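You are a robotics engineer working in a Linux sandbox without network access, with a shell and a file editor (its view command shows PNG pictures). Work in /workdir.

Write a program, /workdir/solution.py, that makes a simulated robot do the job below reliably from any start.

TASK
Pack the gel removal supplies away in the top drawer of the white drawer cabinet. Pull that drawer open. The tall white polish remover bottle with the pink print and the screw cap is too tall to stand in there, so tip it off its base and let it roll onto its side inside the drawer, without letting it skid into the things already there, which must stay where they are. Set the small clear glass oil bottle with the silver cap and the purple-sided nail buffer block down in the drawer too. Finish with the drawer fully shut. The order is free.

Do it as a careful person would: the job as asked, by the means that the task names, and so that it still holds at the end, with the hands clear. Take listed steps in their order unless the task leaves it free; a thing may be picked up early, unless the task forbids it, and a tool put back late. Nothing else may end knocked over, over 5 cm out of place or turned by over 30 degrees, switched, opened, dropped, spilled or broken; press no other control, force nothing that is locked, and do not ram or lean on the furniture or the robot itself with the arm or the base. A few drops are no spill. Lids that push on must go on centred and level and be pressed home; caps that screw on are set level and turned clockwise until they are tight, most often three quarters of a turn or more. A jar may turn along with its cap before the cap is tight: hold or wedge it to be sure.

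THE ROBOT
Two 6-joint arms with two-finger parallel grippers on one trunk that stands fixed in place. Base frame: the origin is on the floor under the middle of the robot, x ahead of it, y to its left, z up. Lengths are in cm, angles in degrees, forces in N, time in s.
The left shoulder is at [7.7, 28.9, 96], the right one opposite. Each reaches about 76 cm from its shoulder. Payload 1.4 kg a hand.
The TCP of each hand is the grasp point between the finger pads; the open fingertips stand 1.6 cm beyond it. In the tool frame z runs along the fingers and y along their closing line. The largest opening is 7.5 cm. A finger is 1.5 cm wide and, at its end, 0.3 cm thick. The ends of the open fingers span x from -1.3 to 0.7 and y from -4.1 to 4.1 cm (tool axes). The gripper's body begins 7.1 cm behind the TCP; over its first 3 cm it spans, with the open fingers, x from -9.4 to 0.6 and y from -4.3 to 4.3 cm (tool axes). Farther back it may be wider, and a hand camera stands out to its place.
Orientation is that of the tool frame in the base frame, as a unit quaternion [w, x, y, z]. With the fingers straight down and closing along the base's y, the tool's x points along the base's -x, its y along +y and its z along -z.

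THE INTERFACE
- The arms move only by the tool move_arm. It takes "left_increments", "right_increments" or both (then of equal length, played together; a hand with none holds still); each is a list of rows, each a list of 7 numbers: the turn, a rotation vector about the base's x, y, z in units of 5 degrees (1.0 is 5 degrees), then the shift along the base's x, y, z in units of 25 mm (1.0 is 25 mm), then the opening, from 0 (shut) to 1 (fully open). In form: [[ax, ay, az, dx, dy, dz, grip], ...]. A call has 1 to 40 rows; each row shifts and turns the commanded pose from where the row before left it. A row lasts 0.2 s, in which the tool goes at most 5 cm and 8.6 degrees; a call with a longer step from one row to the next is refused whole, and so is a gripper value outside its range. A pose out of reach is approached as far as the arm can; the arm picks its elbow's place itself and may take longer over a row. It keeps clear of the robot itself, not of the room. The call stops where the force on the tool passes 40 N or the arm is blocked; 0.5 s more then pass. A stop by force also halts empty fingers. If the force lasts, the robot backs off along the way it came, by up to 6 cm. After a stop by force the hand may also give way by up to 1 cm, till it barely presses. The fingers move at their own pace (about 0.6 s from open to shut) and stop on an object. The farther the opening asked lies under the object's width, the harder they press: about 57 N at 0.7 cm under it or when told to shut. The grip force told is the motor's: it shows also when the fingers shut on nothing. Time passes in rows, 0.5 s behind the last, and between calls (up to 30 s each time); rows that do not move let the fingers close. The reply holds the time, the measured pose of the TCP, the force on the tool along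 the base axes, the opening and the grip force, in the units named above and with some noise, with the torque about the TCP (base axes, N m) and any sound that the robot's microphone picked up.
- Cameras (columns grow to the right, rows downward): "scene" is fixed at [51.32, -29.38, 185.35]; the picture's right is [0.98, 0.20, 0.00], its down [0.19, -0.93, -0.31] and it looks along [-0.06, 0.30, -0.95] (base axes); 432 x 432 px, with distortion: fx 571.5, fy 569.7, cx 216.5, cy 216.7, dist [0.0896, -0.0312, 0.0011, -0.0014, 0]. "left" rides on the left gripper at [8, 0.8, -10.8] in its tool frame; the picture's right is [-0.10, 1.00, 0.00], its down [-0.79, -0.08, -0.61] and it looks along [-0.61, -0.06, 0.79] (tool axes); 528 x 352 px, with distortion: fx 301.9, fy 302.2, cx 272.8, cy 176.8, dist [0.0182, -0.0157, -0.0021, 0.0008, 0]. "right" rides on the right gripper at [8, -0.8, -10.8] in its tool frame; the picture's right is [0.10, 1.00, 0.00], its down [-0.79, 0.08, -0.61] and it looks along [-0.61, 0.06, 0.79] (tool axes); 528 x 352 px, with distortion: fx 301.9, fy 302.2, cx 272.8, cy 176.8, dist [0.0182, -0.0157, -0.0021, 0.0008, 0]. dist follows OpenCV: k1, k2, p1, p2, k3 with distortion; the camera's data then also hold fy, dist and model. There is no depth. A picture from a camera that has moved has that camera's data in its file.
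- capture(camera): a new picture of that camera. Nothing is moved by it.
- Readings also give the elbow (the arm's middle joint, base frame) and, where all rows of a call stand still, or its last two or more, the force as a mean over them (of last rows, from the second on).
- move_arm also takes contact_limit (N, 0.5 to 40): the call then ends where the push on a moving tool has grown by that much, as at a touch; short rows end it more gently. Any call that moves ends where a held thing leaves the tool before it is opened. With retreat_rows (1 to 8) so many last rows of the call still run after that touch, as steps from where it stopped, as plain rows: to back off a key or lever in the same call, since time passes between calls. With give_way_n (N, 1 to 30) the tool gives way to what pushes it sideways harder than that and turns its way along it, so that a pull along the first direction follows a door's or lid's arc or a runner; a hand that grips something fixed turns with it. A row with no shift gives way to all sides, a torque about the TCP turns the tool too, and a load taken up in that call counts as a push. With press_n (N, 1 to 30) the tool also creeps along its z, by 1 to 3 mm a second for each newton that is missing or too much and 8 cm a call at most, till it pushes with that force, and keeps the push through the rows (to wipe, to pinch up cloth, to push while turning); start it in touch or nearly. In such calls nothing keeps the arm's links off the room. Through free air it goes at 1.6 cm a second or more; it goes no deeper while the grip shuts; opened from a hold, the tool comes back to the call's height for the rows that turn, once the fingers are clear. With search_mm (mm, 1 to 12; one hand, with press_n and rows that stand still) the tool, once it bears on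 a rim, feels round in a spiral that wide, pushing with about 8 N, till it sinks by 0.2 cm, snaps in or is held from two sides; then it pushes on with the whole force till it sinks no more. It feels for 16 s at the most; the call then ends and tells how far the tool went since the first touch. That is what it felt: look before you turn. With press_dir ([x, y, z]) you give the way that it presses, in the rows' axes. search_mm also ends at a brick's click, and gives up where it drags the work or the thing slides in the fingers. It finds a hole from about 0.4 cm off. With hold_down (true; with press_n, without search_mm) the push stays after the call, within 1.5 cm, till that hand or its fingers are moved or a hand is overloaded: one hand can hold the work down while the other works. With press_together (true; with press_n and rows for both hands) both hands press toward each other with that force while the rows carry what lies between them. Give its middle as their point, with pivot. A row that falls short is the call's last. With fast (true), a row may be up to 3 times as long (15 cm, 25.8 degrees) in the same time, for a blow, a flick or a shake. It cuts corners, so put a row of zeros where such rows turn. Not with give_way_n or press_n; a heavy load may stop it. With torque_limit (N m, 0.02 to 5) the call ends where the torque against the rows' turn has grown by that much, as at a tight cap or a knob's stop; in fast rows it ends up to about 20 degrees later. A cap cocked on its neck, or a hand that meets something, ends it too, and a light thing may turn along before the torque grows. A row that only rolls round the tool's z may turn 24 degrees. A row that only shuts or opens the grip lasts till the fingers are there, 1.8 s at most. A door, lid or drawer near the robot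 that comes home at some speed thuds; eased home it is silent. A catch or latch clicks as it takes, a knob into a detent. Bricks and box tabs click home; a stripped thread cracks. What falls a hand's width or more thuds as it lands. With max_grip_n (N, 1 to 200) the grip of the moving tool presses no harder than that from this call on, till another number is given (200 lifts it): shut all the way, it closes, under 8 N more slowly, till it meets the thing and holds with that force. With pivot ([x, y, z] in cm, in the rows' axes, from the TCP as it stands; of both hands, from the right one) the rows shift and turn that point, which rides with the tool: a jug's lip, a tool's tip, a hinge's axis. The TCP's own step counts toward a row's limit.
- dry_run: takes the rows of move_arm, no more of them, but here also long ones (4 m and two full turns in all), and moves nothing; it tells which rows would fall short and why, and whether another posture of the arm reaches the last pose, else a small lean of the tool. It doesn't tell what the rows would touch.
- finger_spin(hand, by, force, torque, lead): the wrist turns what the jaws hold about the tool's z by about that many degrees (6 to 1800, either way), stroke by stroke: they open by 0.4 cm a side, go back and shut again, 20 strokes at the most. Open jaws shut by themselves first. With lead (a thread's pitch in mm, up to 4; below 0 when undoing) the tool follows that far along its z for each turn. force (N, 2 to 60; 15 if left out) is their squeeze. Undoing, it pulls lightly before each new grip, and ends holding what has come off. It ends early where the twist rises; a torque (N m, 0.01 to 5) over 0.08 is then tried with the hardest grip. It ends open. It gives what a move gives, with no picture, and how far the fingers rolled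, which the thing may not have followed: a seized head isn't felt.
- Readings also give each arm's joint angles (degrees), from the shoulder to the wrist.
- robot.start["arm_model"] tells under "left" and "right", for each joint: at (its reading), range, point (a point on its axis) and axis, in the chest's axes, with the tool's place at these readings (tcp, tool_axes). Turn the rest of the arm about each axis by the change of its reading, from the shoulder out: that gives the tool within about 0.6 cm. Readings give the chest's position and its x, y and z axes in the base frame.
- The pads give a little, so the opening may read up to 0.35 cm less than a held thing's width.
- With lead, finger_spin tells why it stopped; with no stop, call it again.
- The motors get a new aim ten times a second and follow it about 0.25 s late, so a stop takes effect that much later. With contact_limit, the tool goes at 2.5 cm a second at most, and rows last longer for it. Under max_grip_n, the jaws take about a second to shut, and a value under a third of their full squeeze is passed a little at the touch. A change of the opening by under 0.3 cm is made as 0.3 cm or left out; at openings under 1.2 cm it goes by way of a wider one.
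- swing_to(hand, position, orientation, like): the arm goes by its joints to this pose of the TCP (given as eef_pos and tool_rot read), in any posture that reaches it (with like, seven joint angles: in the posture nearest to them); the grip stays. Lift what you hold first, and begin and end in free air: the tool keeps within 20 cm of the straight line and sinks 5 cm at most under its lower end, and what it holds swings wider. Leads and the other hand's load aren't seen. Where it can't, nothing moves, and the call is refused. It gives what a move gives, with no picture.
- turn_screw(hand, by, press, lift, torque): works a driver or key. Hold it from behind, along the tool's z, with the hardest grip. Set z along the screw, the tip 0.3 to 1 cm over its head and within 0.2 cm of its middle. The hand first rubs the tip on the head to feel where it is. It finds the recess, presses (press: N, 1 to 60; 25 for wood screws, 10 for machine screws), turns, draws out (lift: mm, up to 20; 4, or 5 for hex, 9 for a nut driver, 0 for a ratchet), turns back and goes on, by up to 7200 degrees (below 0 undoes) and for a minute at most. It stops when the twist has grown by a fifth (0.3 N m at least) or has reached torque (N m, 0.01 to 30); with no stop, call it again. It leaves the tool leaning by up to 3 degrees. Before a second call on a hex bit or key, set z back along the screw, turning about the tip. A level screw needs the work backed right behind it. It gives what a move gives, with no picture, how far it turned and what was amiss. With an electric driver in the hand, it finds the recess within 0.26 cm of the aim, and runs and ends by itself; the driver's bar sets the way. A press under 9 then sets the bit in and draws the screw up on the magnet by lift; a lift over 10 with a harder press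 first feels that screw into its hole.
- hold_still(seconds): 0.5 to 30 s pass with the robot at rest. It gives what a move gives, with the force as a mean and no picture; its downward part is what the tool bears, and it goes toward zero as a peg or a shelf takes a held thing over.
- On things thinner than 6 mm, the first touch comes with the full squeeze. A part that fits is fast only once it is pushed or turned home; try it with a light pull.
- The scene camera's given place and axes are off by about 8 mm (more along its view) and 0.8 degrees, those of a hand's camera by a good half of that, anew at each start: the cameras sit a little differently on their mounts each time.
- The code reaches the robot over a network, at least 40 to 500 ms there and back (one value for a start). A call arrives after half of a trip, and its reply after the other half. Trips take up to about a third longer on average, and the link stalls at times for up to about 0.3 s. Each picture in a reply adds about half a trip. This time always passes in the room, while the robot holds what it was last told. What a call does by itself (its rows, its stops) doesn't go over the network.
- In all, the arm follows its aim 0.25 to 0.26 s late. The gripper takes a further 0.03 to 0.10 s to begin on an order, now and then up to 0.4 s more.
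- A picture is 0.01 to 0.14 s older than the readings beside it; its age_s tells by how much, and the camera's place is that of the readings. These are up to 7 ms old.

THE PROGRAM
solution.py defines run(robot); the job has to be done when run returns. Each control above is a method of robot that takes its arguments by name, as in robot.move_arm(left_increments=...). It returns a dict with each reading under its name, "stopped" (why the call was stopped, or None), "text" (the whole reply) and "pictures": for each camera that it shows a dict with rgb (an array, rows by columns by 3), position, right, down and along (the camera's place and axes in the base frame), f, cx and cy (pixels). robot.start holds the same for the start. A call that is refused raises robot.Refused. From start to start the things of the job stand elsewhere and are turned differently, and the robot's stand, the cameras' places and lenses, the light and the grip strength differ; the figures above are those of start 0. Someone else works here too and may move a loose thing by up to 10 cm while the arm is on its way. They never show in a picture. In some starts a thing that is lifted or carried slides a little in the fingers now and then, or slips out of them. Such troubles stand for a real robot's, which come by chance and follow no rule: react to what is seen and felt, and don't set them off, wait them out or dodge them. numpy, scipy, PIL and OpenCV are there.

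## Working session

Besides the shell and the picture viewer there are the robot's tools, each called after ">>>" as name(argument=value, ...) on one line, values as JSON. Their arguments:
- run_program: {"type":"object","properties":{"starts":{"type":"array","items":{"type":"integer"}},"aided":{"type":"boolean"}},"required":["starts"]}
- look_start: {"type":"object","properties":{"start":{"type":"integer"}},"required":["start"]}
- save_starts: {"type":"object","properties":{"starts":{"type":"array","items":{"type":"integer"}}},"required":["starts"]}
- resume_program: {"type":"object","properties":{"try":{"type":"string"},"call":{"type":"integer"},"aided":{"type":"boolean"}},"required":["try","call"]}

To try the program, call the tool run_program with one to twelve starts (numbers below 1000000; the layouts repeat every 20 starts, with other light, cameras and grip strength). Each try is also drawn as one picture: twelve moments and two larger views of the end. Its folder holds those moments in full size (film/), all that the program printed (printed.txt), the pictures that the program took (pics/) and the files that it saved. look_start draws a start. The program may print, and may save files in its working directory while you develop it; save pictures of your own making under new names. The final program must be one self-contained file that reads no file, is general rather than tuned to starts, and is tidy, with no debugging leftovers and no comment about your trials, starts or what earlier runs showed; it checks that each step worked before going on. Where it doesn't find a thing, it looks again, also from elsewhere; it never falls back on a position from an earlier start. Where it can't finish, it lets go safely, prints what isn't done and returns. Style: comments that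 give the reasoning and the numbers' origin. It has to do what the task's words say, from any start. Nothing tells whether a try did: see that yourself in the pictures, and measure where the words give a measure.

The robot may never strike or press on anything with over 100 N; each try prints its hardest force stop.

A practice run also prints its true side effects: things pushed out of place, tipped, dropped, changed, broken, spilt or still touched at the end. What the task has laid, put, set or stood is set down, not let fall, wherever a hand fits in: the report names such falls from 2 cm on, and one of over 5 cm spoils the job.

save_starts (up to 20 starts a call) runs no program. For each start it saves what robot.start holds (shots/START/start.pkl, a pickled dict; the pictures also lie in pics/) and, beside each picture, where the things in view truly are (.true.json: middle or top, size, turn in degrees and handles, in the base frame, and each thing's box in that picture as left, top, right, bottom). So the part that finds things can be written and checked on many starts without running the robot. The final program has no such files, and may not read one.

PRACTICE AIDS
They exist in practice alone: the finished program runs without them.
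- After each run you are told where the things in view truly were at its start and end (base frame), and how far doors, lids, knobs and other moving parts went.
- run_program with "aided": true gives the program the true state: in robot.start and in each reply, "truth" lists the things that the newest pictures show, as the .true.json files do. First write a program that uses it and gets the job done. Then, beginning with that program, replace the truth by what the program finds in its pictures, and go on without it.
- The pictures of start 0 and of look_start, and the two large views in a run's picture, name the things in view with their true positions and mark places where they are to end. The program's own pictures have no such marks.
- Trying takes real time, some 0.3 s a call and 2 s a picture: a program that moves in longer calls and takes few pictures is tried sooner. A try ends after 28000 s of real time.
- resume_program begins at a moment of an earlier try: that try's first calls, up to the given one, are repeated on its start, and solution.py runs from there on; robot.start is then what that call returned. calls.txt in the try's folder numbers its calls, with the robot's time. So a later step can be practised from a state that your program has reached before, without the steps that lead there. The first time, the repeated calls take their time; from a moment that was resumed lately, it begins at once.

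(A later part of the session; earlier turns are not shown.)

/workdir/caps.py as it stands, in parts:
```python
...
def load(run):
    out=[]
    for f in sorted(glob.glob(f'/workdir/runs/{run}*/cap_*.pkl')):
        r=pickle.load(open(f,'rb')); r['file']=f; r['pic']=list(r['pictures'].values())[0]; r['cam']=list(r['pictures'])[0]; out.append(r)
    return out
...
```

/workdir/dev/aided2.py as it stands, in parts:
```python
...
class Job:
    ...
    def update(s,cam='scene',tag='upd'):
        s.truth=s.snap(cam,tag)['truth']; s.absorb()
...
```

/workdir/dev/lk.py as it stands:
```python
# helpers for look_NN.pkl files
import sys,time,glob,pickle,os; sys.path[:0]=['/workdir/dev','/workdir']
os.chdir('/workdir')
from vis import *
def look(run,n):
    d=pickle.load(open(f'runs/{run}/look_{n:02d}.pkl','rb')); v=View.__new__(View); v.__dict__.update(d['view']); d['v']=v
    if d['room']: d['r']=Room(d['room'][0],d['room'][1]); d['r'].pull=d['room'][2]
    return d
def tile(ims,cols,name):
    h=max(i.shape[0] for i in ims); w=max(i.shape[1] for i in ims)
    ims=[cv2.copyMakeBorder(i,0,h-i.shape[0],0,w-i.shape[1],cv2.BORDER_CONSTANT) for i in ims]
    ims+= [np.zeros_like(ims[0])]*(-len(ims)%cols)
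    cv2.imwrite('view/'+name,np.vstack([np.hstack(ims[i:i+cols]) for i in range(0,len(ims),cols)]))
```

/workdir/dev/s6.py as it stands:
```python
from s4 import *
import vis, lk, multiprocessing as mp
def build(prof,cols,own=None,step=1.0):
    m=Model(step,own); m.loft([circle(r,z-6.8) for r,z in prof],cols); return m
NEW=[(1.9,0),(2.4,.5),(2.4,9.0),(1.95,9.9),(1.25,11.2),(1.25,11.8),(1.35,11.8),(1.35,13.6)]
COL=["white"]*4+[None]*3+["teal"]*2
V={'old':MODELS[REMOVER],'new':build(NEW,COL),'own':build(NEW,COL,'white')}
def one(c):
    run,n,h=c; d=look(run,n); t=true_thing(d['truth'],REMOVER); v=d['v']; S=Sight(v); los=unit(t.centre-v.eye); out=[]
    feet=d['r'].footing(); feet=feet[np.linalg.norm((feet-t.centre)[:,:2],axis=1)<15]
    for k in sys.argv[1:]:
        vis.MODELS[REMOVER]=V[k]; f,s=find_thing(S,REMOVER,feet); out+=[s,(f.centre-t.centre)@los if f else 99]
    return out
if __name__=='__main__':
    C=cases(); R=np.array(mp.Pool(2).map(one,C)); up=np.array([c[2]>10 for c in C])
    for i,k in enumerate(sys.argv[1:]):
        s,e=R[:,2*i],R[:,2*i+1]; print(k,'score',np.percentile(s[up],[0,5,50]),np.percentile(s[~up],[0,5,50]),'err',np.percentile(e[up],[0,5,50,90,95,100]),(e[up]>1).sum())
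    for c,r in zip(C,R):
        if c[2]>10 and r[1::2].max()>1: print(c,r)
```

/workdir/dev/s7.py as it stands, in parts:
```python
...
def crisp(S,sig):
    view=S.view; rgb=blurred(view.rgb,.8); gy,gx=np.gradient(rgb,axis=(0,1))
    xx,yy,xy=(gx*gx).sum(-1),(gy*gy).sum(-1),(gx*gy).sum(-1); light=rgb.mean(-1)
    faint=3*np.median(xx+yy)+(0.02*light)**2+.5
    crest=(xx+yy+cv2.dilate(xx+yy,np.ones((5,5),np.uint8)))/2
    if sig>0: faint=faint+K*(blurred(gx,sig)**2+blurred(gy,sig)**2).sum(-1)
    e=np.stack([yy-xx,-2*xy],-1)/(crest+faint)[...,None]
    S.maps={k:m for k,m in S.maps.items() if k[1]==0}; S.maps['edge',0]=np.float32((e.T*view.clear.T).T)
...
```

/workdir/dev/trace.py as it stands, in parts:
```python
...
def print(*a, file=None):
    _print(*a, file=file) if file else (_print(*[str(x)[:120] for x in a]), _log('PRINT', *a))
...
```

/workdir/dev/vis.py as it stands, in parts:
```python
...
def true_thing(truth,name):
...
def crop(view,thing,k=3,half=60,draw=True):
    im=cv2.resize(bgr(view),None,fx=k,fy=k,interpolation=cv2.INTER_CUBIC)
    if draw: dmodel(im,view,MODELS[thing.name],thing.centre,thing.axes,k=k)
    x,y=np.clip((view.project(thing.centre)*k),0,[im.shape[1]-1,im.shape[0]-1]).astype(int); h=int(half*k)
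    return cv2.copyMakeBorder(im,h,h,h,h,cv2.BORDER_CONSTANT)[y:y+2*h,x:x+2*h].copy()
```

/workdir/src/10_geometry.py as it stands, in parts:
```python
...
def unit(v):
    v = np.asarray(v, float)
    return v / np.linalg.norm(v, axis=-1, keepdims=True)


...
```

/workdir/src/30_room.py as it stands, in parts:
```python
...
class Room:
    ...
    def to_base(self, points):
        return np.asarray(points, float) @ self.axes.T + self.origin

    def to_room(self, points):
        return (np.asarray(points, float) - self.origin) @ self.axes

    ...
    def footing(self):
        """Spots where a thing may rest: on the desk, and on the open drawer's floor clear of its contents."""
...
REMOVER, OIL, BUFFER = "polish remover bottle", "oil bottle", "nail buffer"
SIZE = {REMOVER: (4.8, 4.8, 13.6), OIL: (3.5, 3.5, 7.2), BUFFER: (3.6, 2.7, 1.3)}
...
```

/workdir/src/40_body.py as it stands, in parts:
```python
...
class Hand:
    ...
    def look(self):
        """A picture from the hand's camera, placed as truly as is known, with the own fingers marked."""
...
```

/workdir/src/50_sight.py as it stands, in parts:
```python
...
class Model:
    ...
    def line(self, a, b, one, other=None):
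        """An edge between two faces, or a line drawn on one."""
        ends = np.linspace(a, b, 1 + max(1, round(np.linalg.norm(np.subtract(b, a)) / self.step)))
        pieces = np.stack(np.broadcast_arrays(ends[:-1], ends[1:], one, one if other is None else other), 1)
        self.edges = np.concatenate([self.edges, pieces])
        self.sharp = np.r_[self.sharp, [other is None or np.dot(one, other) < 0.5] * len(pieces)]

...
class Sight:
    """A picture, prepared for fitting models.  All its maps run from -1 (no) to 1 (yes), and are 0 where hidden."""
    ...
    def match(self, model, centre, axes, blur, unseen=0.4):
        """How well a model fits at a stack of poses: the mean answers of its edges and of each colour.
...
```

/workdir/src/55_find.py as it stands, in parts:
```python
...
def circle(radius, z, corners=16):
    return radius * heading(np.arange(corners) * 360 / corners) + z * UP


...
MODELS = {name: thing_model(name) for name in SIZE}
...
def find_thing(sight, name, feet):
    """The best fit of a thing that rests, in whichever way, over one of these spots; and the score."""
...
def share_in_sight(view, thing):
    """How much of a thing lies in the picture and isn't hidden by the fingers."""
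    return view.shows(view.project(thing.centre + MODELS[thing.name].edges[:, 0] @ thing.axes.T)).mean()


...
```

View /workdir/view/a.png

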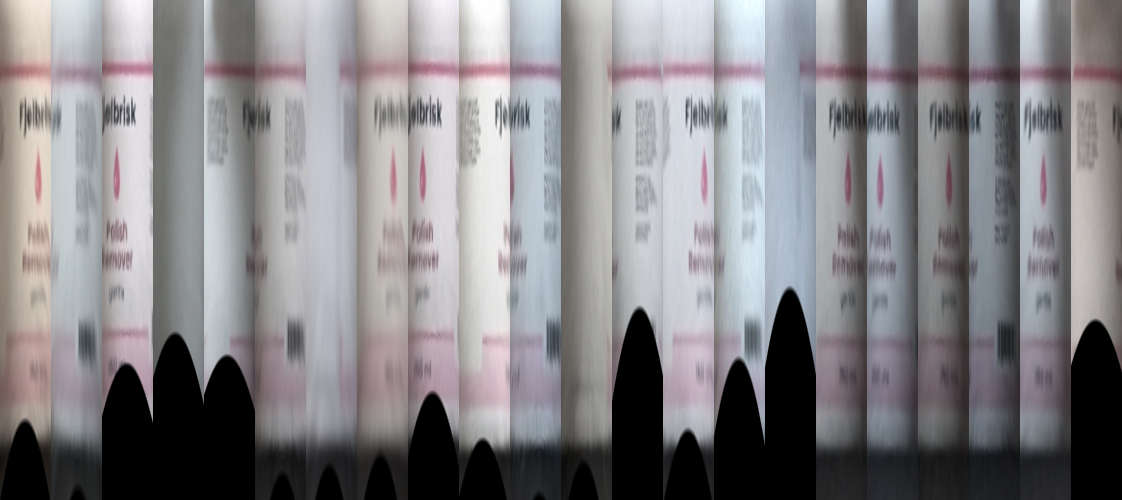

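```bash
cd /workdir && cat > dev/s11.py <<'EOF'
from s6 import *
from s7 import crisp
import s7
def ringed(own,zs):
    m=build(NEW,COL,own)
    for z in zs:
        c=circle(2.4,z-6.8)
        for a,b in zip(c,np.roll(c,1,0)): m.line(a,b,unit((a+b)*(1,1,0)))
    return m
V.update(r1=ringed(None,[8.05]),r2=ringed(None,[7.95,8.15]),r3=ringed(None,[7.95,8.15,2.6]),o2=ringed('white',[7.95,8.15]),o1=ringed('white',[8.05]))
def cases2():
    out=[]
    for f in sorted(glob.glob('runs/0[234]*_start*/log.txt')):
        if f<'runs/025': continue
        looks=[]
        for l in open(f):
            m=re.match(r'\d+ look (\d+)',l)
            if m: cur=int(m[1])
            m=re.match(r'\d+ +pol ([\d.]+) ok \[(.*?)\] h ([\d.]+).*err',l)
            if m: looks.append((f[5:-8],cur,float(m[3])))
            if re.match(r'\d+ fingers \w+ \((0, 20.0|1.7,)\)',l): out+=looks[-2:] if '20.0' in l else looks[-1:]
    return out
def one(c):
    run,n,h=c; d=look(run,n); t=true_thing(d['truth'],REMOVER); v=d['v']; S=Sight(v); los=unit((t.centre-v.eye)); out=[]
    feet=d['r'].footing(); feet=feet[np.linalg.norm((feet-t.centre)[:,:2],axis=1)<6]
    for k in sys.argv[1:]:
        m,sig,K=k.split(','); s7.K=float(K); crisp(S,float(sig))
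        vis.MODELS[REMOVER]=V[m]; f,s=find_thing(S,REMOVER,feet); out+=[s,(f.centre-t.centre)@los if f else 99]
    return out
if __name__=='__main__':
    C=cases2(); R=np.array(mp.Pool(2).map(one,C)); up=np.array([c[2]>10 for c in C]); print(len(C),up.sum())
    pickle.dump((C,R,sys.argv[1:]),open('dev/s11.pkl','wb'))
    for i,k in enumerate(sys.argv[1:]):
        s,e=R[:,2*i],R[:,2*i+1]; print(k,'score',np.percentile(s[up],[0,5,50]),np.percentile(s[~up],[0,5,50]),'err',np.percentile(e[up],[0,5,50,90,95,100]),(e[up]>1).sum(),'lying',np.percentile(e[~up],[0,50,100]))
    for c,r in zip(C,R):
        if c[2]>10 and np.abs(r[1::2]).max()>1: print(c,r[1::2])
EOF
time OMP_NUM_THREADS=1 OPENBLAS_NUM_THREADS=1 timeout 570 python dev/s11.py new,0,0 r2,0,0 r2,3,2 o2,0,0
```

```text
299 275
new,0,0 score [0.43 0.53 0.65] [0.45 0.49 0.53] err [-1.26 -0.6   0.08  0.77  1.1   2.43] 21 lying [-1.12  0.29  1.39]
r2,0,0 score [0.46 0.53 0.62] [0.49 0.5  0.54] err [-1.34 -0.66  0.06  0.43  1.11  2.96] 17 lying [-1.19  0.    0.89]
r2,3,2 score [0.42 0.48 0.55] [0.43 0.43 0.46] err [-1.31 -0.64  0.01  0.31  0.36  1.24] 1 lying [-1.19 -0.16  0.84]
o2,0,0 score [0.39 0.49 0.62] [0.38 0.39 0.5 ] err [-1.33 -0.71  0.02  0.26  0.36  1.25] 3 lying [-1.19 -0.25  0.67]
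('025_start28', 5, 13.6) [1.04 0.07 0.16 0.15]
('025_start28', 6, 13.6) [1.01 1.13 0.01 0.02]
('025_start32', 7, 13.6) [1.06 0.42 0.35 0.37]
('030_start45', 5, 13.6) [0.01 1.41 0.01 1.04]
('030_start45', 6, 13.6) [0.2  1.24 0.72 1.16]
('030_start55', 12, 13.6) [-1.1  -1.14 -1.17 -1.16]
('032_start40', 7, 13.6) [0.08 2.96 0.15 0.07]
('032_start46', 6, 13.6) [ 1.65  1.09 -0.12 -0.08]
('032_start48', 6, 13.6) [0.85 1.18 0.12 0.09]
('032_start52', 7, 13.6) [1.07 0.26 0.33 0.32]
('032_start57', 7, 13.6) [2.23 0.12 0.15 0.07]
('034_start55', 11, 13.6) [-1.09 -1.22 -1.21 -1.22]
('035_start62', 6, 13.6) [ 2.29  1.26 -0.21 -0.19]
('035_start67', 7, 13.6) [-1.09 -1.08 -1.05 -1.09]
('035_start68', 5, 13.6) [1.29 0.02 0.06 0.15]
('035_start72', 10, 13.6) [1.07 0.37 0.35 0.39]
('035_start75', 11, 13.6) [-1.15 -1.19 -1.2  -1.2 ]
('036_start77', 7, 13.6) [2.12 0.05 0.08 0.04]
('036_start79', 6, 13.6) [ 0.69  1.26  0.   -0.01]
('036_start80', 6, 13.6) [ 0.58  1.1  -0.04 -0.04]
('036_start85', 5, 13.6) [0.1  1.39 0.13 1.25]
('036_start85', 6, 13.6) [0.28 1.25 0.22 0.2 ]
('036_start95', 10, 13.6) [-1.26 -1.3  -1.3  -1.31]
('038_start103', 7, 13.6) [-0.32  2.03 -0.19 -0.25]
('038_start57', 7, 13.6) [2.43 0.1  0.09 0.1 ]
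('038_start79', 6, 13.6) [ 1.63  1.22 -0.01 -0.04]
('038_start97', 6, 13.6) [ 1.7  -0.23 -0.21 -0.11]
('038_start97', 7, 13.6) [1.82 0.05 0.06 0.07]
('038_start98', 5, 13.6) [1.26 0.23 0.19 0.22]
('039_start101', 6, 13.6) [1.93 0.51 0.51 0.49]
('039_start101', 7, 13.6) [1.6  0.23 0.24 0.27]
('039_start101', 8, 13.6) [1.06 0.33 0.23 0.23]
('039_start101', 9, 13.6) [1.19 0.38 0.48 0.35]
('039_start102', 5, 13.6) [ 1.18 -0.05  0.01  0.01]
('039_start102', 6, 13.6) [-0.11  1.63 -0.01 -0.09]
('039_start105', 5, 13.6) [0.05 1.01 0.14 0.17]
('039_start105', 6, 13.6) [0.13 1.19 0.19 0.16]
('039_start110', 6, 13.6) [0.15 1.34 1.24 0.24]
('039_start112', 10, 13.6) [1.07 0.35 0.33 0.31]
('039_start115', 11, 13.6) [-1.26 -1.34 -1.31 -1.33]
('039_start135', 11, 13.6) [-1.16 -1.31 -1.25 -1.31]
real	2m39.305s
user	4m55.034s
sys	0m4.869s
```

```bash
cd /workdir && time OMP_NUM_THREADS=1 OPENBLAS_NUM_THREADS=1 timeout 575 python dev/s11.py new,3,2 r1,3,2 r3,3,2 o2,3,2 r2,3,1 r2,3,4 r2,4,3 o1,3,1 r2,2,1 | head -9
```

```text
299 275
new,3,2 score [0.39 0.46 0.56] [0.4  0.41 0.45] err [-1.25 -0.59  0.07  0.42  0.66  2.29] 7 lying [-1.2  -0.31  0.87]
r1,3,2 score [0.4  0.47 0.55] [0.42 0.42 0.45] err [-1.28 -0.61  0.06  0.34  0.42  0.76] 0 lying [-1.1  -0.39  0.86]
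r3,3,2 score [0.41 0.47 0.53] [0.42 0.42 0.45] err [-1.31 -0.65  0.03  0.3   0.37  0.92] 0 lying [-1.27 -0.74  0.77]
o2,3,2 score [0.33 0.42 0.54] [0.3  0.32 0.44] err [-1.33 -0.69  0.01  0.25  0.32  0.9 ] 0 lying [-1.24 -0.67  0.53]
r2,3,1 score [0.44 0.5  0.58] [0.45 0.46 0.48] err [-1.31 -0.68  0.04  0.34  0.44  1.29] 6 lying [-1.2  -0.01  0.83]
r2,3,4 score [0.39 0.44 0.5 ] [0.39 0.4  0.42] err [-1.31 -0.65  0.03  0.31  0.38  1.23] 4 lying [-1.15 -0.25  1.1 ]
r2,4,3 score [0.42 0.48 0.55] [0.42 0.42 0.45] err [-1.31 -0.66  0.02  0.28  0.36  0.92] 0 lying [-1.18 -0.61  1.14]
o1,3,1 score [0.35 0.45 0.58] [0.33 0.36 0.46] err [-1.31 -0.64  0.04  0.31  0.41  0.53] 0 lying [-1.23 -0.66  0.79]
real	5m36.434s
user	10m36.136s
sys	0m5.342s
```

```bash
cd /workdir && cat > dev/s12.py <<'EOF'
from s11 import *
OLD=V['new']
def one(f):
    run,n=f[5:].split('/')[0],int(f[-6:-4]); d=look(run,n)
    if not d['room'] or not d['truth']: return []
    v=d['v']; S=Sight(v); feet=d['r'].footing(); out=[]
    for var,(sig,K,m) in enumerate([(0,0,OLD),(3,2,V['r1'])]):
        s7.K=K; crisp(S,sig); vis.MODELS[REMOVER]=m
        for name in SIZE:
            t=true_thing(d['truth'],name); fit,s=find_thing(S,name,feet)
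            out.append((run,n,d['step'],var,name,s,fit and share_in_sight(v,fit),t and share_in_sight(v,t),(fit and t) and fit.centre-t.centre,(fit and t) and abs(fit.height-t.height)<.01,fit and d['r'].to_room(fit.centre),t and np.linalg.norm(t.centre-v.eye)))
    return out
if __name__=='__main__':
    F=sorted(f for f in glob.glob('runs/03[2-9]_start*/look_*.pkl') if int(f[-6:-4])>=2)
    F=[F[i] for i in np.random.default_rng(1).permutation(len(F))[:900]]
    R=sum(mp.Pool(2).map(one,F,8),[]); pickle.dump(R,open('dev/s12.pkl','wb')); print(len(R))
EOF
time OMP_NUM_THREADS=1 OPENBLAS_NUM_THREADS=1 python dev/s12.py
```

```text
Still running in the background as job /tmp/bash_jobs.1000/96938885dbe8 (pid 11486).
```

```bash
cat /tmp/bash_jobs.1000/96938885dbe8/stdout /tmp/bash_jobs.1000/96938885dbe8/stderr; ps aux | grep s12 | head
```

```text
agent    12021  0.0  0.0   4320  2664 ?        S    18:14   0:00 grep s12
```

```bash
cd /workdir && cat /tmp/bash_jobs.1000/96938885dbe8/stdout /tmp/bash_jobs.1000/96938885dbe8/stderr; cat > dev/s13.py <<'EOF'
import pickle,numpy as np,sys
np.set_printoptions(precision=2,suppress=True,linewidth=200)
R=pickle.load(open(sys.argv[1] if sys.argv[1:] else 'dev/s12.pkl','rb'))
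for name in sorted({r[4] for r in R}):
    for var in sorted({r[3] for r in R}):
        X=[r for r in R if r[3]==var and r[4]==name]
        good=lambda r: r[8] is not None and np.linalg.norm(r[8][:2])<3.2 and r[9]
        vis=[r for r in X if r[7] and r[7]>.85 and r[11]<60]
        tp=np.array([r[5] if good(r) else 0 for r in vis])
        fp=sorted([(round(r[5],2),round(r[6],1)) for r in X if r[6] and r[6]>.6 and not good(r)],reverse=True)
        e=np.array([np.linalg.norm(r[8][:2]) for r in vis if good(r) and r[11]<26])
        print(name,var,'n',len(vis),'TP pct 2,5,10,25,50',np.percentile(tp,[2,5,10,25,50]),'close err 50,90,99',np.percentile(e,[50,90,99]))
        print('    FP top',[(float(a),float(b)) for a,b in fp[:14]], 'FP#30',fp[30][0])
EOF
python dev/s13.py
```

```text
5400

real	38m6.257s
user	74m46.147s
sys	0m3.913s
nail buffer 0 n 407 TP pct 2,5,10,25,50 [0.   0.   0.   0.54 0.59] close err 50,90,99 [0.54 1.96 2.78]
    FP top [(0.61, 1.0), (0.6, 1.0), (0.59, 1.0), (0.58, 1.0), (0.57, 1.0), (0.57, 1.0), (0.56, 1.0), (0.56, 1.0), (0.56, 1.0), (0.56, 0.9), (0.55, 1.0), (0.55, 1.0), (0.55, 1.0), (0.55, 1.0)] FP#30 0.53
nail buffer 1 n 407 TP pct 2,5,10,25,50 [0.   0.   0.39 0.48 0.51] close err 50,90,99 [0.51 2.   2.78]
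    FP top [(0.48, 1.0), (0.48, 1.0), (0.47, 1.0), (0.47, 1.0), (0.47, 1.0), (0.47, 0.9), (0.46, 1.0), (0.46, 1.0), (0.46, 1.0), (0.46, 1.0), (0.46, 1.0), (0.46, 0.9), (0.45, 1.0), (0.45, 1.0)] FP#30 0.43
oil bottle 0 n 360 TP pct 2,5,10,25,50 [0.   0.   0.   0.43 0.49] close err 50,90,99 [0.38 1.78 3.1 ]
    FP top [(0.48, 1.0), (0.46, 1.0), (0.41, 1.0), (0.4, 0.9), (0.39, 0.9), (0.38, 1.0), (0.38, 1.0), (0.38, 1.0), (0.37, 1.0), (0.37, 0.9), (0.36, 1.0), (0.35, 1.0), (0.35, 1.0), (0.35, 1.0)] FP#30 0.31
oil bottle 1 n 360 TP pct 2,5,10,25,50 [0.   0.   0.   0.4  0.45] close err 50,90,99 [0.35 1.72 3.1 ]
    FP top [(0.45, 1.0), (0.44, 1.0), (0.4, 1.0), (0.4, 1.0), (0.38, 1.0), (0.38, 0.9), (0.37, 0.9), (0.36, 1.0), (0.36, 1.0), (0.36, 1.0), (0.36, 1.0), (0.35, 1.0), (0.34, 1.0), (0.34, 1.0)] FP#30 0.29
polish remover bottle 0 n 336 TP pct 2,5,10,25,50 [0.   0.   0.43 0.56 0.62] close err 50,90,99 [0.39 1.15 2.15]
    FP top [(0.6, 1.0), (0.55, 1.0), (0.54, 1.0), (0.48, 0.6), (0.47, 1.0), (0.45, 0.9), (0.42, 0.6), (0.39, 0.8), (0.38, 1.0), (0.38, 0.9), (0.37, 1.0), (0.37, 0.8), (0.36, 1.0), (0.36, 0.7)] FP#30 0.28
polish remover bottle 1 n 337 TP pct 2,5,10,25,50 [0.   0.   0.35 0.47 0.52] close err 50,90,99 [0.31 0.64 1.28]
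    FP top [(0.47, 1.0), (0.46, 1.0), (0.42, 1.0), (0.4, 0.6), (0.37, 0.8), (0.36, 1.0), (0.36, 0.9), (0.36, 0.9), (0.36, 0.8), (0.35, 1.0), (0.35, 1.0), (0.33, 0.8), (0.29, 0.7), (0.28, 0.8)] FP#30 0.23
```

```bash
cd /workdir && cat src/30_room.py | sed -n 1,181p
```

```text
# --------------------------------------------------------------------------
# The furniture, in the room's frame: the origin is on the floor under the
# middle of the shut top drawer's handle, u runs into the cabinet, v to its
# left.  The measures were taken from pictures of the furniture; where it
# stands is found anew in every run.
# --------------------------------------------------------------------------

HANDLE_Z = 60.7
FRONT_U = 4.3               # the cabinet's front, behind the handle's bar
CABINET_HALF = 18.0
CABINET_Z = 67.9
GAP_TOP_Z = 65.9            # the dark gap over the top drawer; five more drawers follow
GAP_PITCH = 10.6
GAP_HALF = 15.65            # the gaps beside the drawers
INSIDE_U = 6.0              # the inside of the shut drawer begins here
INSIDE_LENGTH = 44.0
INSIDE_HALF = 14.0
CATCH = 2.0                 # the drawer's catch holds over this much of its way
DRAWER_Z = 56.55
DRAWER_RIM_Z = 64.0
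DESK_Z = 76.0
DESK_U = -28.0              # the desk's front edge
DESK_V = 22.8               # its edge beside the cabinet
WALL_V = -56.0

# The robot's plate, shoulders, pedestal and mast (base frame: x, y and z ranges), as dry_run bounds them.
TRUNK = [(-6, 16.3, -42.5, 42.5, 79.6, 90), (1, 14, 24.5, 35.5, 90, 99), (1, 14, -35.5, -24.5, 90, 99),
         (0, 10, -6.5, 6.5, 0, 80), (-5, 1, -3, 3, 90, 150)]


class Box:
    """An upright box, turned by yaw about the vertical (base frame)."""

    def __init__(self, centre, size, yaw=0.0):
        self.centre = np.array(centre, float)
        self.half = np.array(size, float) / 2
        self.yaw = float(yaw)

    def distance(self, points):
        """Signed distance of points from the box."""
        d = np.abs((points - self.centre) @ turn(2, self.yaw)) - self.half
        return np.sqrt((np.maximum(d, 0) ** 2).sum(-1)) + np.minimum(d.max(-1), 0)

    def corners(self):
        return self.centre + (np.stack(grid(*[(-1, 1)] * 3), -1) * self.half) @ turn(2, self.yaw).T


TRUNK_BOXES = [Box(np.add(t[0::2], t[1::2]) / 2, np.subtract(t[1::2], t[0::2])) for t in TRUNK]


class UnknownRoom:
    """Till the furniture is found, the hands stay about as high as they start."""

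    def supports(self):
        return [Box((0, 0, 0), (400, 400, 2 * 90))]

    def obstacles(self, without=()):
        return TRUNK_BOXES


class Room:
    """Where the furniture stands, how far the drawer is out, and what lies about."""

    def __init__(self, origin, yaw):
        self.origin = np.array([origin[0], origin[1], 0.0])
        self.yaw = float(yaw)
        self.pull = 0.0
        self.things = {}        # the things to pack, by name
        self.missing = {}       # those that have to be looked for, with where they last were, if anywhere
        self.contents = []      # boxes round what was in the drawer already

    @property
    def axes(self):
        return turn(2, self.yaw)

    def to_base(self, points):
        return np.asarray(points, float) @ self.axes.T + self.origin

    def to_room(self, points):
        return (np.asarray(points, float) - self.origin) @ self.axes

    def box(self, *ranges):
        low, high = np.array(ranges[0::2], float), np.array(ranges[1::2], float)
        return Box(self.to_base((low + high) / 2), high - low, self.yaw)

    def supports(self):
        """What things stand on.  Fingertips have to come close to these."""
        return [self.box(DESK_U, 60, DESK_V, 160, 0, DESK_Z),
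                self.box(1, 60, DESK_V + 3, 160, 0, DESK_Z + 2.5),      # towel, wipes and drill lie back there
                self.box(INSIDE_U - self.pull, 10, -INSIDE_HALF, INSIDE_HALF, 55.5, DRAWER_Z)]

    def drawer_parts(self):
        front = FRONT_U - self.pull
        return [self.box(front, INSIDE_U - self.pull, -GAP_HALF, GAP_HALF, 55.5, GAP_TOP_Z),
                self.box(front - 4.4, front, -6.3, 6.3, HANDLE_Z - 0.6, HANDLE_Z + 0.8),
                self.box(front, 10, INSIDE_HALF, INSIDE_HALF + 0.6, 55.5, DRAWER_RIM_Z),
                self.box(front, 10, -INSIDE_HALF - 0.6, -INSIDE_HALF, 55.5, DRAWER_RIM_Z)]

    def fixtures(self):
        return [self.box(FRONT_U, 55, -CABINET_HALF, CABINET_HALF, 0, CABINET_Z),
                self.box(FRONT_U + 2.5, 55, -CABINET_HALF, CABINET_HALF, 0, CABINET_Z + 4),  # with its towels
                self.box(-0.6, FRONT_U, -6.3, 6.3, 0, HANDLE_Z - GAP_PITCH + 1),             # the lower handles
                self.box(-200, 200, WALL_V - 10, WALL_V, 0, 250), *TRUNK_BOXES]

    def obstacles(self, without=()):
        """All but the supports.  without may name things, and "drawer" for all that moves with it."""
        boxes = self.fixtures() + [t.box() for name, t in self.things.items()
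                                   if name not in without and not ("drawer" in without and self.in_drawer(t.centre))]
        # What is missing may stand anywhere on the desk.
        boxes += [self.box(DESK_U, 60, DESK_V, 160, 0, DESK_Z + max(SIZE[name])) for name in self.missing]
        return boxes if "drawer" in without else boxes + self.drawer_parts() + self.contents

    def in_drawer(self, point):
        u, v, z = self.to_room(point)
        return abs(v) < INSIDE_HALF and 0 < u + self.pull - INSIDE_U < INSIDE_LENGTH and DRAWER_Z - 2 < z < GAP_TOP_Z

    def slide(self, pull):
        """The drawer has moved, with all that is in it."""
        for body in self.contents + [t for t in self.things.values() if self.in_drawer(t.centre)]:
            body.centre += (self.pull - pull) * self.axes[:, 0]
        self.pull = pull

    def footing(self):
        """Spots where a thing may rest: on the desk, and on the open drawer's floor clear of its contents."""
        desk = grid(np.arange(DESK_U, 25, 0.8), np.arange(DESK_V, 78, 0.8), [DESK_Z])
        floor = grid(np.arange(INSIDE_U - self.pull + 1, FRONT_U + 2, 0.8), np.arange(-12.8, 13, 0.8), [DRAWER_Z])
        feet = self.to_base(np.c_[desk, floor].T)
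        for box in self.contents:
            feet = feet[box.distance(feet) > 0.5]
        return feet

    def lose(self, name, near=None):
        self.things.pop(name, None)
        self.missing[name] = near

    def note(self, thing):
        """Enter a thing as found, resting on the desk or the drawer's floor."""
        ground = DESK_Z if thing.centre[2] > DESK_Z - 4 else DRAWER_Z
        self.things[thing.name] = Thing(thing.name, [*thing.centre[:2], ground + thing.height / 2], thing.axes)
        self.missing.pop(thing.name, None)


# --------------------------------------------------------------------------
# The things to pack.  A thing's own z runs from its base to its top.
# --------------------------------------------------------------------------

REMOVER, OIL, BUFFER = "polish remover bottle", "oil bottle", "nail buffer"
SIZE = {REMOVER: (4.8, 4.8, 13.6), OIL: (3.5, 3.5, 7.2), BUFFER: (3.6, 2.7, 1.3)}
SYMMETRY = {REMOVER: 1, OIL: 90, BUFFER: 180}       # standing, it looks the same after so many degrees


class Thing:
    """One of the three things: the middle of its bounding box and its own axes (base frame)."""

    def __init__(self, name, centre, axes):
        self.name = name
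        self.size = np.array(SIZE[name])
        self.centre = np.array(centre, float)
        self.axes = np.array(axes, float)

    @property
    def lying(self):
        return self.name != BUFFER and self.axes[2, 2] < 0.7

    @property
    def height(self):
        return self.size[np.abs(self.axes[2]).argmax()]

    def box(self):
        standing = np.abs(self.axes[2]).argmax()
        a, b = [i for i in range(3) if i != standing]
        return Box(self.centre, self.size[[a, b, standing]], bearing(self.axes[:, a]))

    def balls(self):
        """Centres (base frame) and radii of balls that cover the thing."""
        radius = np.hypot(*self.size[:2]) / 2 if self.name != REMOVER else self.size[0] / 2 + 0.3
        reach = max(self.size[2] / 2 - radius / 2, 0)
        along = np.linspace(-reach, reach, 1 + int(2 * reach / radius))
        return self.centre + along[:, None] * self.axes[:, 2], np.full(len(along), radius)
```

```bash
cd /workdir && cat > dev/s14.py <<'EOF'
import pickle,numpy as np,sys
np.set_printoptions(precision=1,suppress=True,linewidth=200)
R=pickle.load(open('dev/s12.pkl','rb'))
good=lambda r: r[8] is not None and np.linalg.norm(r[8][:2])<4.5 and r[9]
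K={(r[0],r[1],r[4],r[3]):r for r in R}
for name in sorted({r[4] for r in R}):
    print('==',name)
    for var in 0,1:
        X=[r for r in R if r[3]==var and r[4]==name]
        desk=lambda r: r[10][2]>70
        for where,f in ('desk',desk),('drawer',lambda r: not desk(r)):
            fp=sorted([r for r in X if r[6] and r[6]>.6 and not good(r) and f(r)],key=lambda r:-r[5])
            tp=np.array([r[5] for r in X if r[7] and r[7]>.85 and r[11]<60 and good(r) and f(r)])
            print(var,where,'TP n',len(tp),'pct 0,2,5,25,50',np.percentile(tp,[0,2,5,25,50]).round(2).tolist(),'FP',[round(float(r[5]),2) for r in fp[:12]])
            if var==1:
                for r in fp[:5]: print('      ',r[0],r[1],r[2],'%.2f'%r[5],'at',r[10],'err',r[8],r[9])
EOF
python dev/s14.py
```

```text
== nail buffer
0 desk TP n 299 pct 0,2,5,25,50 [0.42, 0.47, 0.49, 0.56, 0.61] FP [0.52, 0.47, 0.47, 0.43, 0.41, 0.41, 0.4, 0.4, 0.39, 0.39, 0.38, 0.37]
0 drawer TP n 68 pct 0,2,5,25,50 [0.51, 0.51, 0.52, 0.55, 0.57] FP [0.61, 0.6, 0.59, 0.58, 0.57, 0.57, 0.56, 0.56, 0.56, 0.56, 0.55, 0.55]
1 desk TP n 300 pct 0,2,5,25,50 [0.38, 0.41, 0.44, 0.49, 0.53] FP [0.44, 0.39, 0.39, 0.32, 0.32, 0.32, 0.32, 0.32, 0.31, 0.31, 0.31, 0.3]
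       034_start55 18 oil bottle 0.44 at [-15.5  58.8  78.6] err [-49.2  40.8  21.4] True
       034_start55 19 oil bottle 0.39 at [-15.8  58.9  79. ] err [-49.4  40.6  21.8] True
       034_start55 16 oil bottle 0.39 at [-16.   58.9  77.7] err [-49.6  40.5  20.5] True
       039_start115 17 oil bottle 0.32 at [-16.7  58.1  78.4] err [-48.7  40.   21.2] True
       039_start108 9 oil bottle 0.32 at [ 2.3 51.3 77.4] err [26.7  5.   0.7] True
1 drawer TP n 73 pct 0,2,5,25,50 [0.44, 0.45, 0.45, 0.48, 0.49] FP [0.48, 0.48, 0.47, 0.47, 0.47, 0.46, 0.46, 0.46, 0.46, 0.46, 0.46, 0.45]
       035_start75 15 nail buffer 0.48 at [-18.2  -7.2  56.7] err [-5.8 -7.3 -0.4] True
       033_start51 21 oil bottle 0.48 at [-18.7  -8.   57. ] err [-4.5 -7.8 -0.2] True
       036_start74 7 polish remover bottle 0.47 at [-18.9  -8.   57. ] err [  5.  -48.2 -19.7] True
       034_start36 11 nail buffer 0.47 at [-18.8  -7.9  57.1] err [-5.1 -8.4 -0.1] True
       034_start71 20 oil bottle 0.47 at [-23.2  -7.   56.9] err [-10.3  -8.3  -0.3] True
== oil bottle
0 desk TP n 267 pct 0,2,5,25,50 [0.24, 0.33, 0.37, 0.44, 0.49] FP [0.46, 0.41, 0.38, 0.38, 0.37, 0.36, 0.35, 0.35, 0.35, 0.35, 0.35, 0.34]
0 drawer TP n 51 pct 0,2,5,25,50 [0.45, 0.47, 0.48, 0.5, 0.53] FP [0.33, 0.31, 0.31, 0.31, 0.31, 0.3, 0.3, 0.3, 0.3, 0.29, 0.29, 0.29]
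1 desk TP n 264 pct 0,2,5,25,50 [0.21, 0.32, 0.35, 0.41, 0.45] FP [0.44, 0.4, 0.4, 0.38, 0.36, 0.36, 0.35, 0.34, 0.34, 0.34, 0.34, 0.33]
       038_start103 17 oil bottle 0.44 at [-19.8  35.7  79.5] err [ 2.1  6.2 -0.1] True
       038_start103 20 oil bottle 0.40 at [-20.5  34.   79.1] err [ 1.4  4.5 -0.5] True
       038_start103 11 nail buffer 0.40 at [-14.8  56.9  80.1] err [0.5 4.9 0.5] True
       038_start103 21 oil bottle 0.38 at [-20.2  35.3  79.7] err [1.8 5.7 0.1] True
       036_start83 15 nail buffer 0.36 at [-15.5  56.6  79.9] err [1.2 5.5 0.3] True
1 drawer TP n 51 pct 0,2,5,25,50 [0.42, 0.43, 0.44, 0.46, 0.48] FP [0.27, 0.26, 0.26, 0.25, 0.25, 0.25, 0.25, 0.25, 0.25, 0.24, 0.23, 0.23]
       036_start95 6 polish remover bottle 0.27 at [ 5.9  5.7 60.2] err [ 50.4 -20.4 -19.4] True
       038_start79 5 polish remover bottle 0.26 at [-28.6  10.5  58.2] err [ -8.8 -29.8 -21.4] False
       036_start80 12 nail buffer 0.26 at [-23.7   2.2  58.4] err [ -7.8 -41.9 -21.2] False
       036_start79 5 polish remover bottle 0.25 at [-28.9  10.2  58.1] err [ -8.9 -30.1 -21.5] False
       035_start67 11 nail buffer 0.25 at [-14.    1.6  59.9] err [ -5.4 -39.5 -19.7] True
== polish remover bottle
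0 desk TP n 154 pct 0,2,5,25,50 [0.43, 0.47, 0.51, 0.57, 0.62] FP [0.45, 0.38, 0.36, 0.36, 0.34, 0.32, 0.31, 0.31, 0.31, 0.3, 0.3, 0.3]
0 drawer TP n 158 pct 0,2,5,25,50 [0.22, 0.4, 0.47, 0.57, 0.63] FP [0.48, 0.39, 0.38, 0.37, 0.37, 0.33, 0.29, 0.25, 0.22, 0.22, 0.21, 0.21]
1 desk TP n 155 pct 0,2,5,25,50 [0.4, 0.43, 0.45, 0.51, 0.54] FP [0.35, 0.35, 0.29, 0.27, 0.27, 0.27, 0.27, 0.27, 0.26, 0.26, 0.26, 0.26]
       032_start51 4 looking 0.35 at [-10.1  24.4  78. ] err [  6.7 -23.9  -4.8] False
       032_start51 2 looking 0.35 at [-15.2  24.5  78.9] err [  1.6 -23.8  -3.9] False
       039_start108 35 looking 0.29 at [24.6 22.3 78.9] err [30.3 18.5 20. ] True
       039_start108 17 looking 0.27 at [19.8 22.4 79.2] err [25.4 18.6 20.3] True
       036_start74 3 opening 0.27 at [24.1 27.4 77.9] err [ 31.3 -11.9  -4.9] False
1 drawer TP n 155 pct 0,2,5,25,50 [0.29, 0.35, 0.38, 0.46, 0.5] FP [0.4, 0.37, 0.36, 0.36, 0.36, 0.33, 0.28, 0.23, 0.22, 0.21, 0.21, 0.21]
       032_start40 16 oil bottle 0.40 at [ 1.1  9.6 58.5] err [ 5.3  0.8 -0.4] True
       032_start40 18 shutting 0.37 at [ 7.  11.5 64.3] err [-24.3   2.7   5.4] False
       032_start58 20 shutting 0.36 at [ 6.6  5.9 64. ] err [-25.9  -4.5   5.1] False
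       032_start58 21 shutting 0.36 at [ 6.4 -1.6 64.3] err [-26.2 -12.    5.4] False
       032_start40 21 shutting 0.36 at [ 6.7 11.3 64.7] err [-24.6   2.4   5.8] False
```

```bash
cd /workdir && cat > dev/s15.py <<'EOF'
from lk import *
R=pickle.load(open('dev/s12.pkl','rb'))
good=lambda r: r[8] is not None and np.linalg.norm(r[8][:2])<3.2 and r[9]
X=sorted([r for r in R if r[3]==1 and r[4]==OIL and r[6] and r[6]>.6 and not good(r) and r[10][2]>70],key=lambda r:-r[5])[:18]
ims=[]
for r in X:
    d=look(r[0],r[1]); v=d['v']; S=Sight(v); t=true_thing(d['truth'],OIL); feet=d['r'].footing()
    feet=feet[np.linalg.norm((feet-d['r'].to_base(r[10]))[:,:2],axis=1)<3]
    f,s=find_thing(S,OIL,feet); h=int(min(110,max(40,2200/np.linalg.norm(f.centre-v.eye))))
    im=cv2.resize(crop(v,f,2,h),(260,260)); cv2.putText(im,'%s %d %.2f'%(r[0][9:],r[1],r[5]),(3,14),0,.5,(0,255,255)); ims.append(im); print(r[0],r[1],round(r[5],2),r[8],r[9],r[7])
tile(ims,6,'a.png')
EOF
OMP_NUM_THREADS=1 python dev/s15.py
```

```text
038_start103 17 0.44 [ 2.1   6.16 -0.13] True 1.0
038_start103 20 0.4 [ 1.4   4.46 -0.54] True 1.0
038_start103 11 0.4 [0.54 4.86 0.51] True 1.0
038_start103 21 0.38 [1.75 5.75 0.07] True 1.0
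033_start58 12 0.38 [0.79 3.26 0.12] True 0.9166666666666666
038_start77 13 0.37 [ 1.54  3.11 -0.23] True 0.9411764705882353
036_start91 17 0.36 [ 1.15  3.36 -0.33] True 1.0
036_start83 15 0.36 [1.16 5.54 0.27] True 1.0
032_start29 16 0.36 [ 1.15 -3.3  -0.22] True 1.0
032_start51 19 0.36 [3.41 6.48 0.7 ] True 1.0
036_start83 16 0.35 [1.98 8.17 0.2 ] True 1.0
036_start83 26 0.34 [-0.51  5.2   0.54] True 1.0
038_start103 12 0.34 [2.09 8.78 0.29] True 1.0
036_start79 13 0.34 [-0.57  7.77 -0.21] True 1.0
036_start79 10 0.34 [0.09 4.1  0.22] True 1.0
035_start70 9 0.34 [ 0.98  3.64 -1.59] False 0.5392156862745098
032_start58 13 0.33 [3.   5.67 0.58] True 1.0
036_start79 11 0.33 [ 1.17  8.87 -0.51] True 1.0
```

View /workdir/view/a.png

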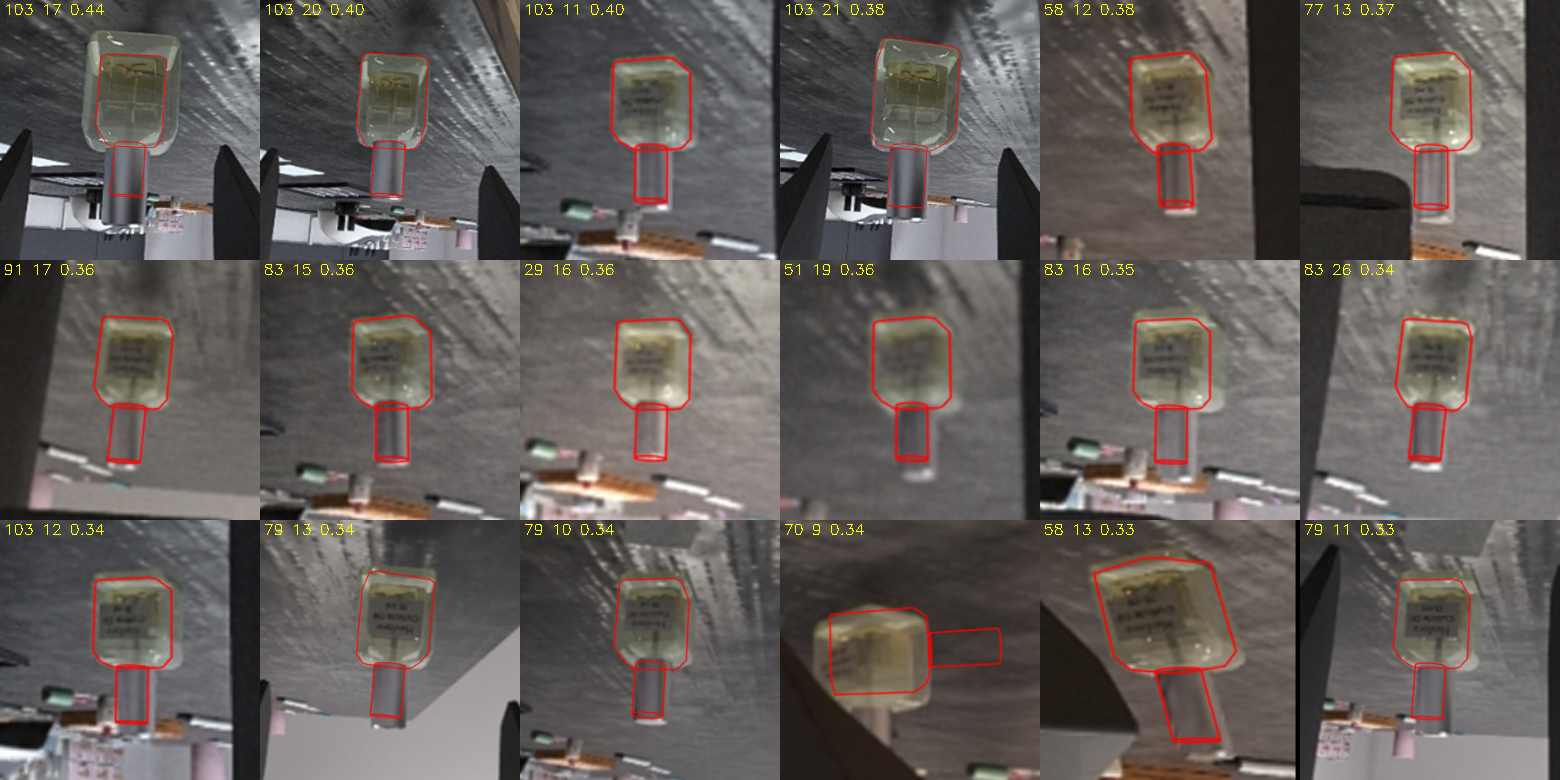

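```bash
cd /workdir && cat > dev/s16.py <<'EOF'
import glob,re,numpy as np,sys
np.set_printoptions(precision=2,suppress=True,linewidth=200)
def vec(s): return np.array(s.split(),float)
def rows(tag,title,first='runs/030'):
    out=[]
    for f in sorted(glob.glob('runs/0[3-9]*_start*/log.txt')):
        if f<first: continue
        step=None;n=0
        for l in open(f):
            m=re.match(r'\d+ == (.*)',l)
            if m: step=m[1].strip(); n=0
            m=re.match(r'\d+ look (\d+) (\w+) at \[(.*?)\] z \[(.*?)\]',l)
            if m: cur=(int(m[1]),m[2],vec(m[3]),vec(m[4])); n+=1
            if re.match(r'\d+ fingers \w+ \(0, ',l): n=9
            m=re.match(r'\d+ +%s ([\d.]+) (ok|no) \[(.*?)\] h ([\d.]+).*sight ([\d.]+) err \[(.*?)\]'%tag,l)
            if m and step==title and n<=2:
                z=cur[3]; h=z*[1,1,0]; t=np.degrees(np.arcsin(min(1,np.linalg.norm(h)))); h=h/(np.linalg.norm(h)+1e-9); e=vec(m[6])
                out.append((f[5:-8],cur[0],cur[1],n,t,float(m[1]),e@h,np.linalg.norm(e[:2]),e[2]))
    return out
if __name__=='__main__':
  for tag,title in ('oil','oil bottle'),('nai','nail buffer'),('pol','polish remover bottle'):
    R=rows(tag,title,*sys.argv[1:]); print(title,len(R))
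    for lo,hi in (0,12),(12,22),(22,32),(32,37),(37,42),(42,47),(47,70):
        X=[r for r in R if lo<=r[4]<hi and int(r[0].split('start')[1])%20!=15]
        if X: print('  tilt',lo,hi,'n',len(X),'err pct 50,90,100',np.percentile([r[7] for r in X],[50,90,100]),'score min',min(r[5] for r in X),[(r[0][1:3]+r[0][9:],r[1],round(float(r[6]),1)) for r in X if r[7]>1.3][:6])
EOF
python dev/s16.py
```

```text
oil bottle 264
  tilt 0 12 n 86 err pct 50,90,100 [0.23 0.38 0.75] score min 0.37 []
  tilt 12 22 n 26 err pct 50,90,100 [0.33 0.49 0.55] score min 0.39 []
  tilt 22 32 n 70 err pct 50,90,100 [0.67 1.68 2.25] score min 0.41 [('3241', 17, 1.3), ('3241', 18, 1.3), ('3561', 16, 1.4), ('3561', 17, 1.4), ('3879', 17, 1.3), ('3879', 18, 1.3)]
  tilt 32 37 n 40 err pct 50,90,100 [0.58 1.47 2.27] score min 0.41 [('3240', 14, 1.8), ('3240', 15, 1.3), ('3463', 18, 1.0), ('3463', 19, 1.4), ('3679', 17, 1.9), ('3679', 18, 1.7)]
  tilt 37 42 n 15 err pct 50,90,100 [0.63 1.74 2.38] score min 0.39 [('3246', 16, 2.3), ('3246', 17, 1.4), ('3883', 15, 1.3), ('3883', 16, 1.2)]
  tilt 42 47 n 12 err pct 50,90,100 [0.32 1.91 6.63] score min 0.41 [('38103', 16, 1.3), ('38103', 17, 6.4), ('38103', 20, 1.3), ('38103', 21, 1.7)]
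  tilt 47 70 n 1 err pct 50,90,100 [4.9 4.9 4.9] score min 0.35 [('3679', 13, 4.8)]
nail buffer 319
  tilt 0 12 n 134 err pct 50,90,100 [0.24 0.47 0.63] score min 0.45 []
  tilt 12 22 n 46 err pct 50,90,100 [0.84 1.79 2.2 ] score min 0.4 [('3241', 12, 0.8), ('3241', 13, 0.7), ('3561', 11, 1.0), ('3561', 12, 0.8), ('3879', 12, 1.7), ('3879', 13, 1.6)]
  tilt 22 32 n 50 err pct 50,90,100 [0.82 1.86 2.47] score min 0.42 [('3043', 14, 1.8), ('3251', 19, 1.3), ('3251', 22, 1.5), ('3566', 11, 1.3), ('3679', 9, 2.1), ('3683', 15, 1.6)]
  tilt 32 37 n 47 err pct 50,90,100 [1.   2.16 2.61] score min 0.53 [('3043', 15, 1.7), ('3043', 16, 1.1), ('3047', 14, 1.3), ('3246', 11, 1.5), ('3565', 17, 1.3), ('3679', 10, 2.1)]
  tilt 37 42 n 24 err pct 50,90,100 [1.2  1.52 1.93] score min 0.48 [('3056', 11, 1.8), ('3056', 12, 1.4), ('3340', 9, 0.6), ('3562', 10, 1.3), ('39110', 15, 1.5), ('39110', 16, 1.2)]
  tilt 42 47 n 4 err pct 50,90,100 [1.45 1.84 1.96] score min 0.49 [('3240', 9, 1.4), ('3240', 10, 0.9), ('3346', 9, 1.4), ('3346', 10, 1.2)]
polish remover bottle 356
  tilt 0 12 n 78 err pct 50,90,100 [0.84 1.4  3.7 ] score min 0.44 [('3054', 8, 0.2), ('3229', 13, -1.1), ('3240', 8, 1.2), ('3246', 8, -1.0), ('3258', 9, -1.1), ('3561', 8, 1.2)]
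  tilt 12 22 n 120 err pct 50,90,100 [0.41 1.01 1.39] score min 0.46 [('3246', 7, 1.1), ('3567', 7, -0.6)]
  tilt 22 32 n 85 err pct 50,90,100 [0.51 1.08 2.07] score min 0.49 [('3054', 7, 0.1), ('3240', 7, 1.1), ('3246', 6, 1.4), ('3562', 6, 2.0), ('3879', 6, 1.5)]
  tilt 32 37 n 30 err pct 50,90,100 [0.69 1.82 2.4 ] score min 0.43 [('3257', 7, 2.1), ('3677', 7, 2.2), ('3678', 8, 1.7), ('3857', 7, 2.4), ('3897', 6, 1.6), ('3897', 7, 1.8)]
  tilt 37 42 n 6 err pct 50,90,100 [0.4  0.71 0.96] score min 0.49 []
  tilt 47 70 n 1 err pct 50,90,100 [1.33 1.33 1.33] score min 0.51 [('3691', 6, 1.3)]
```

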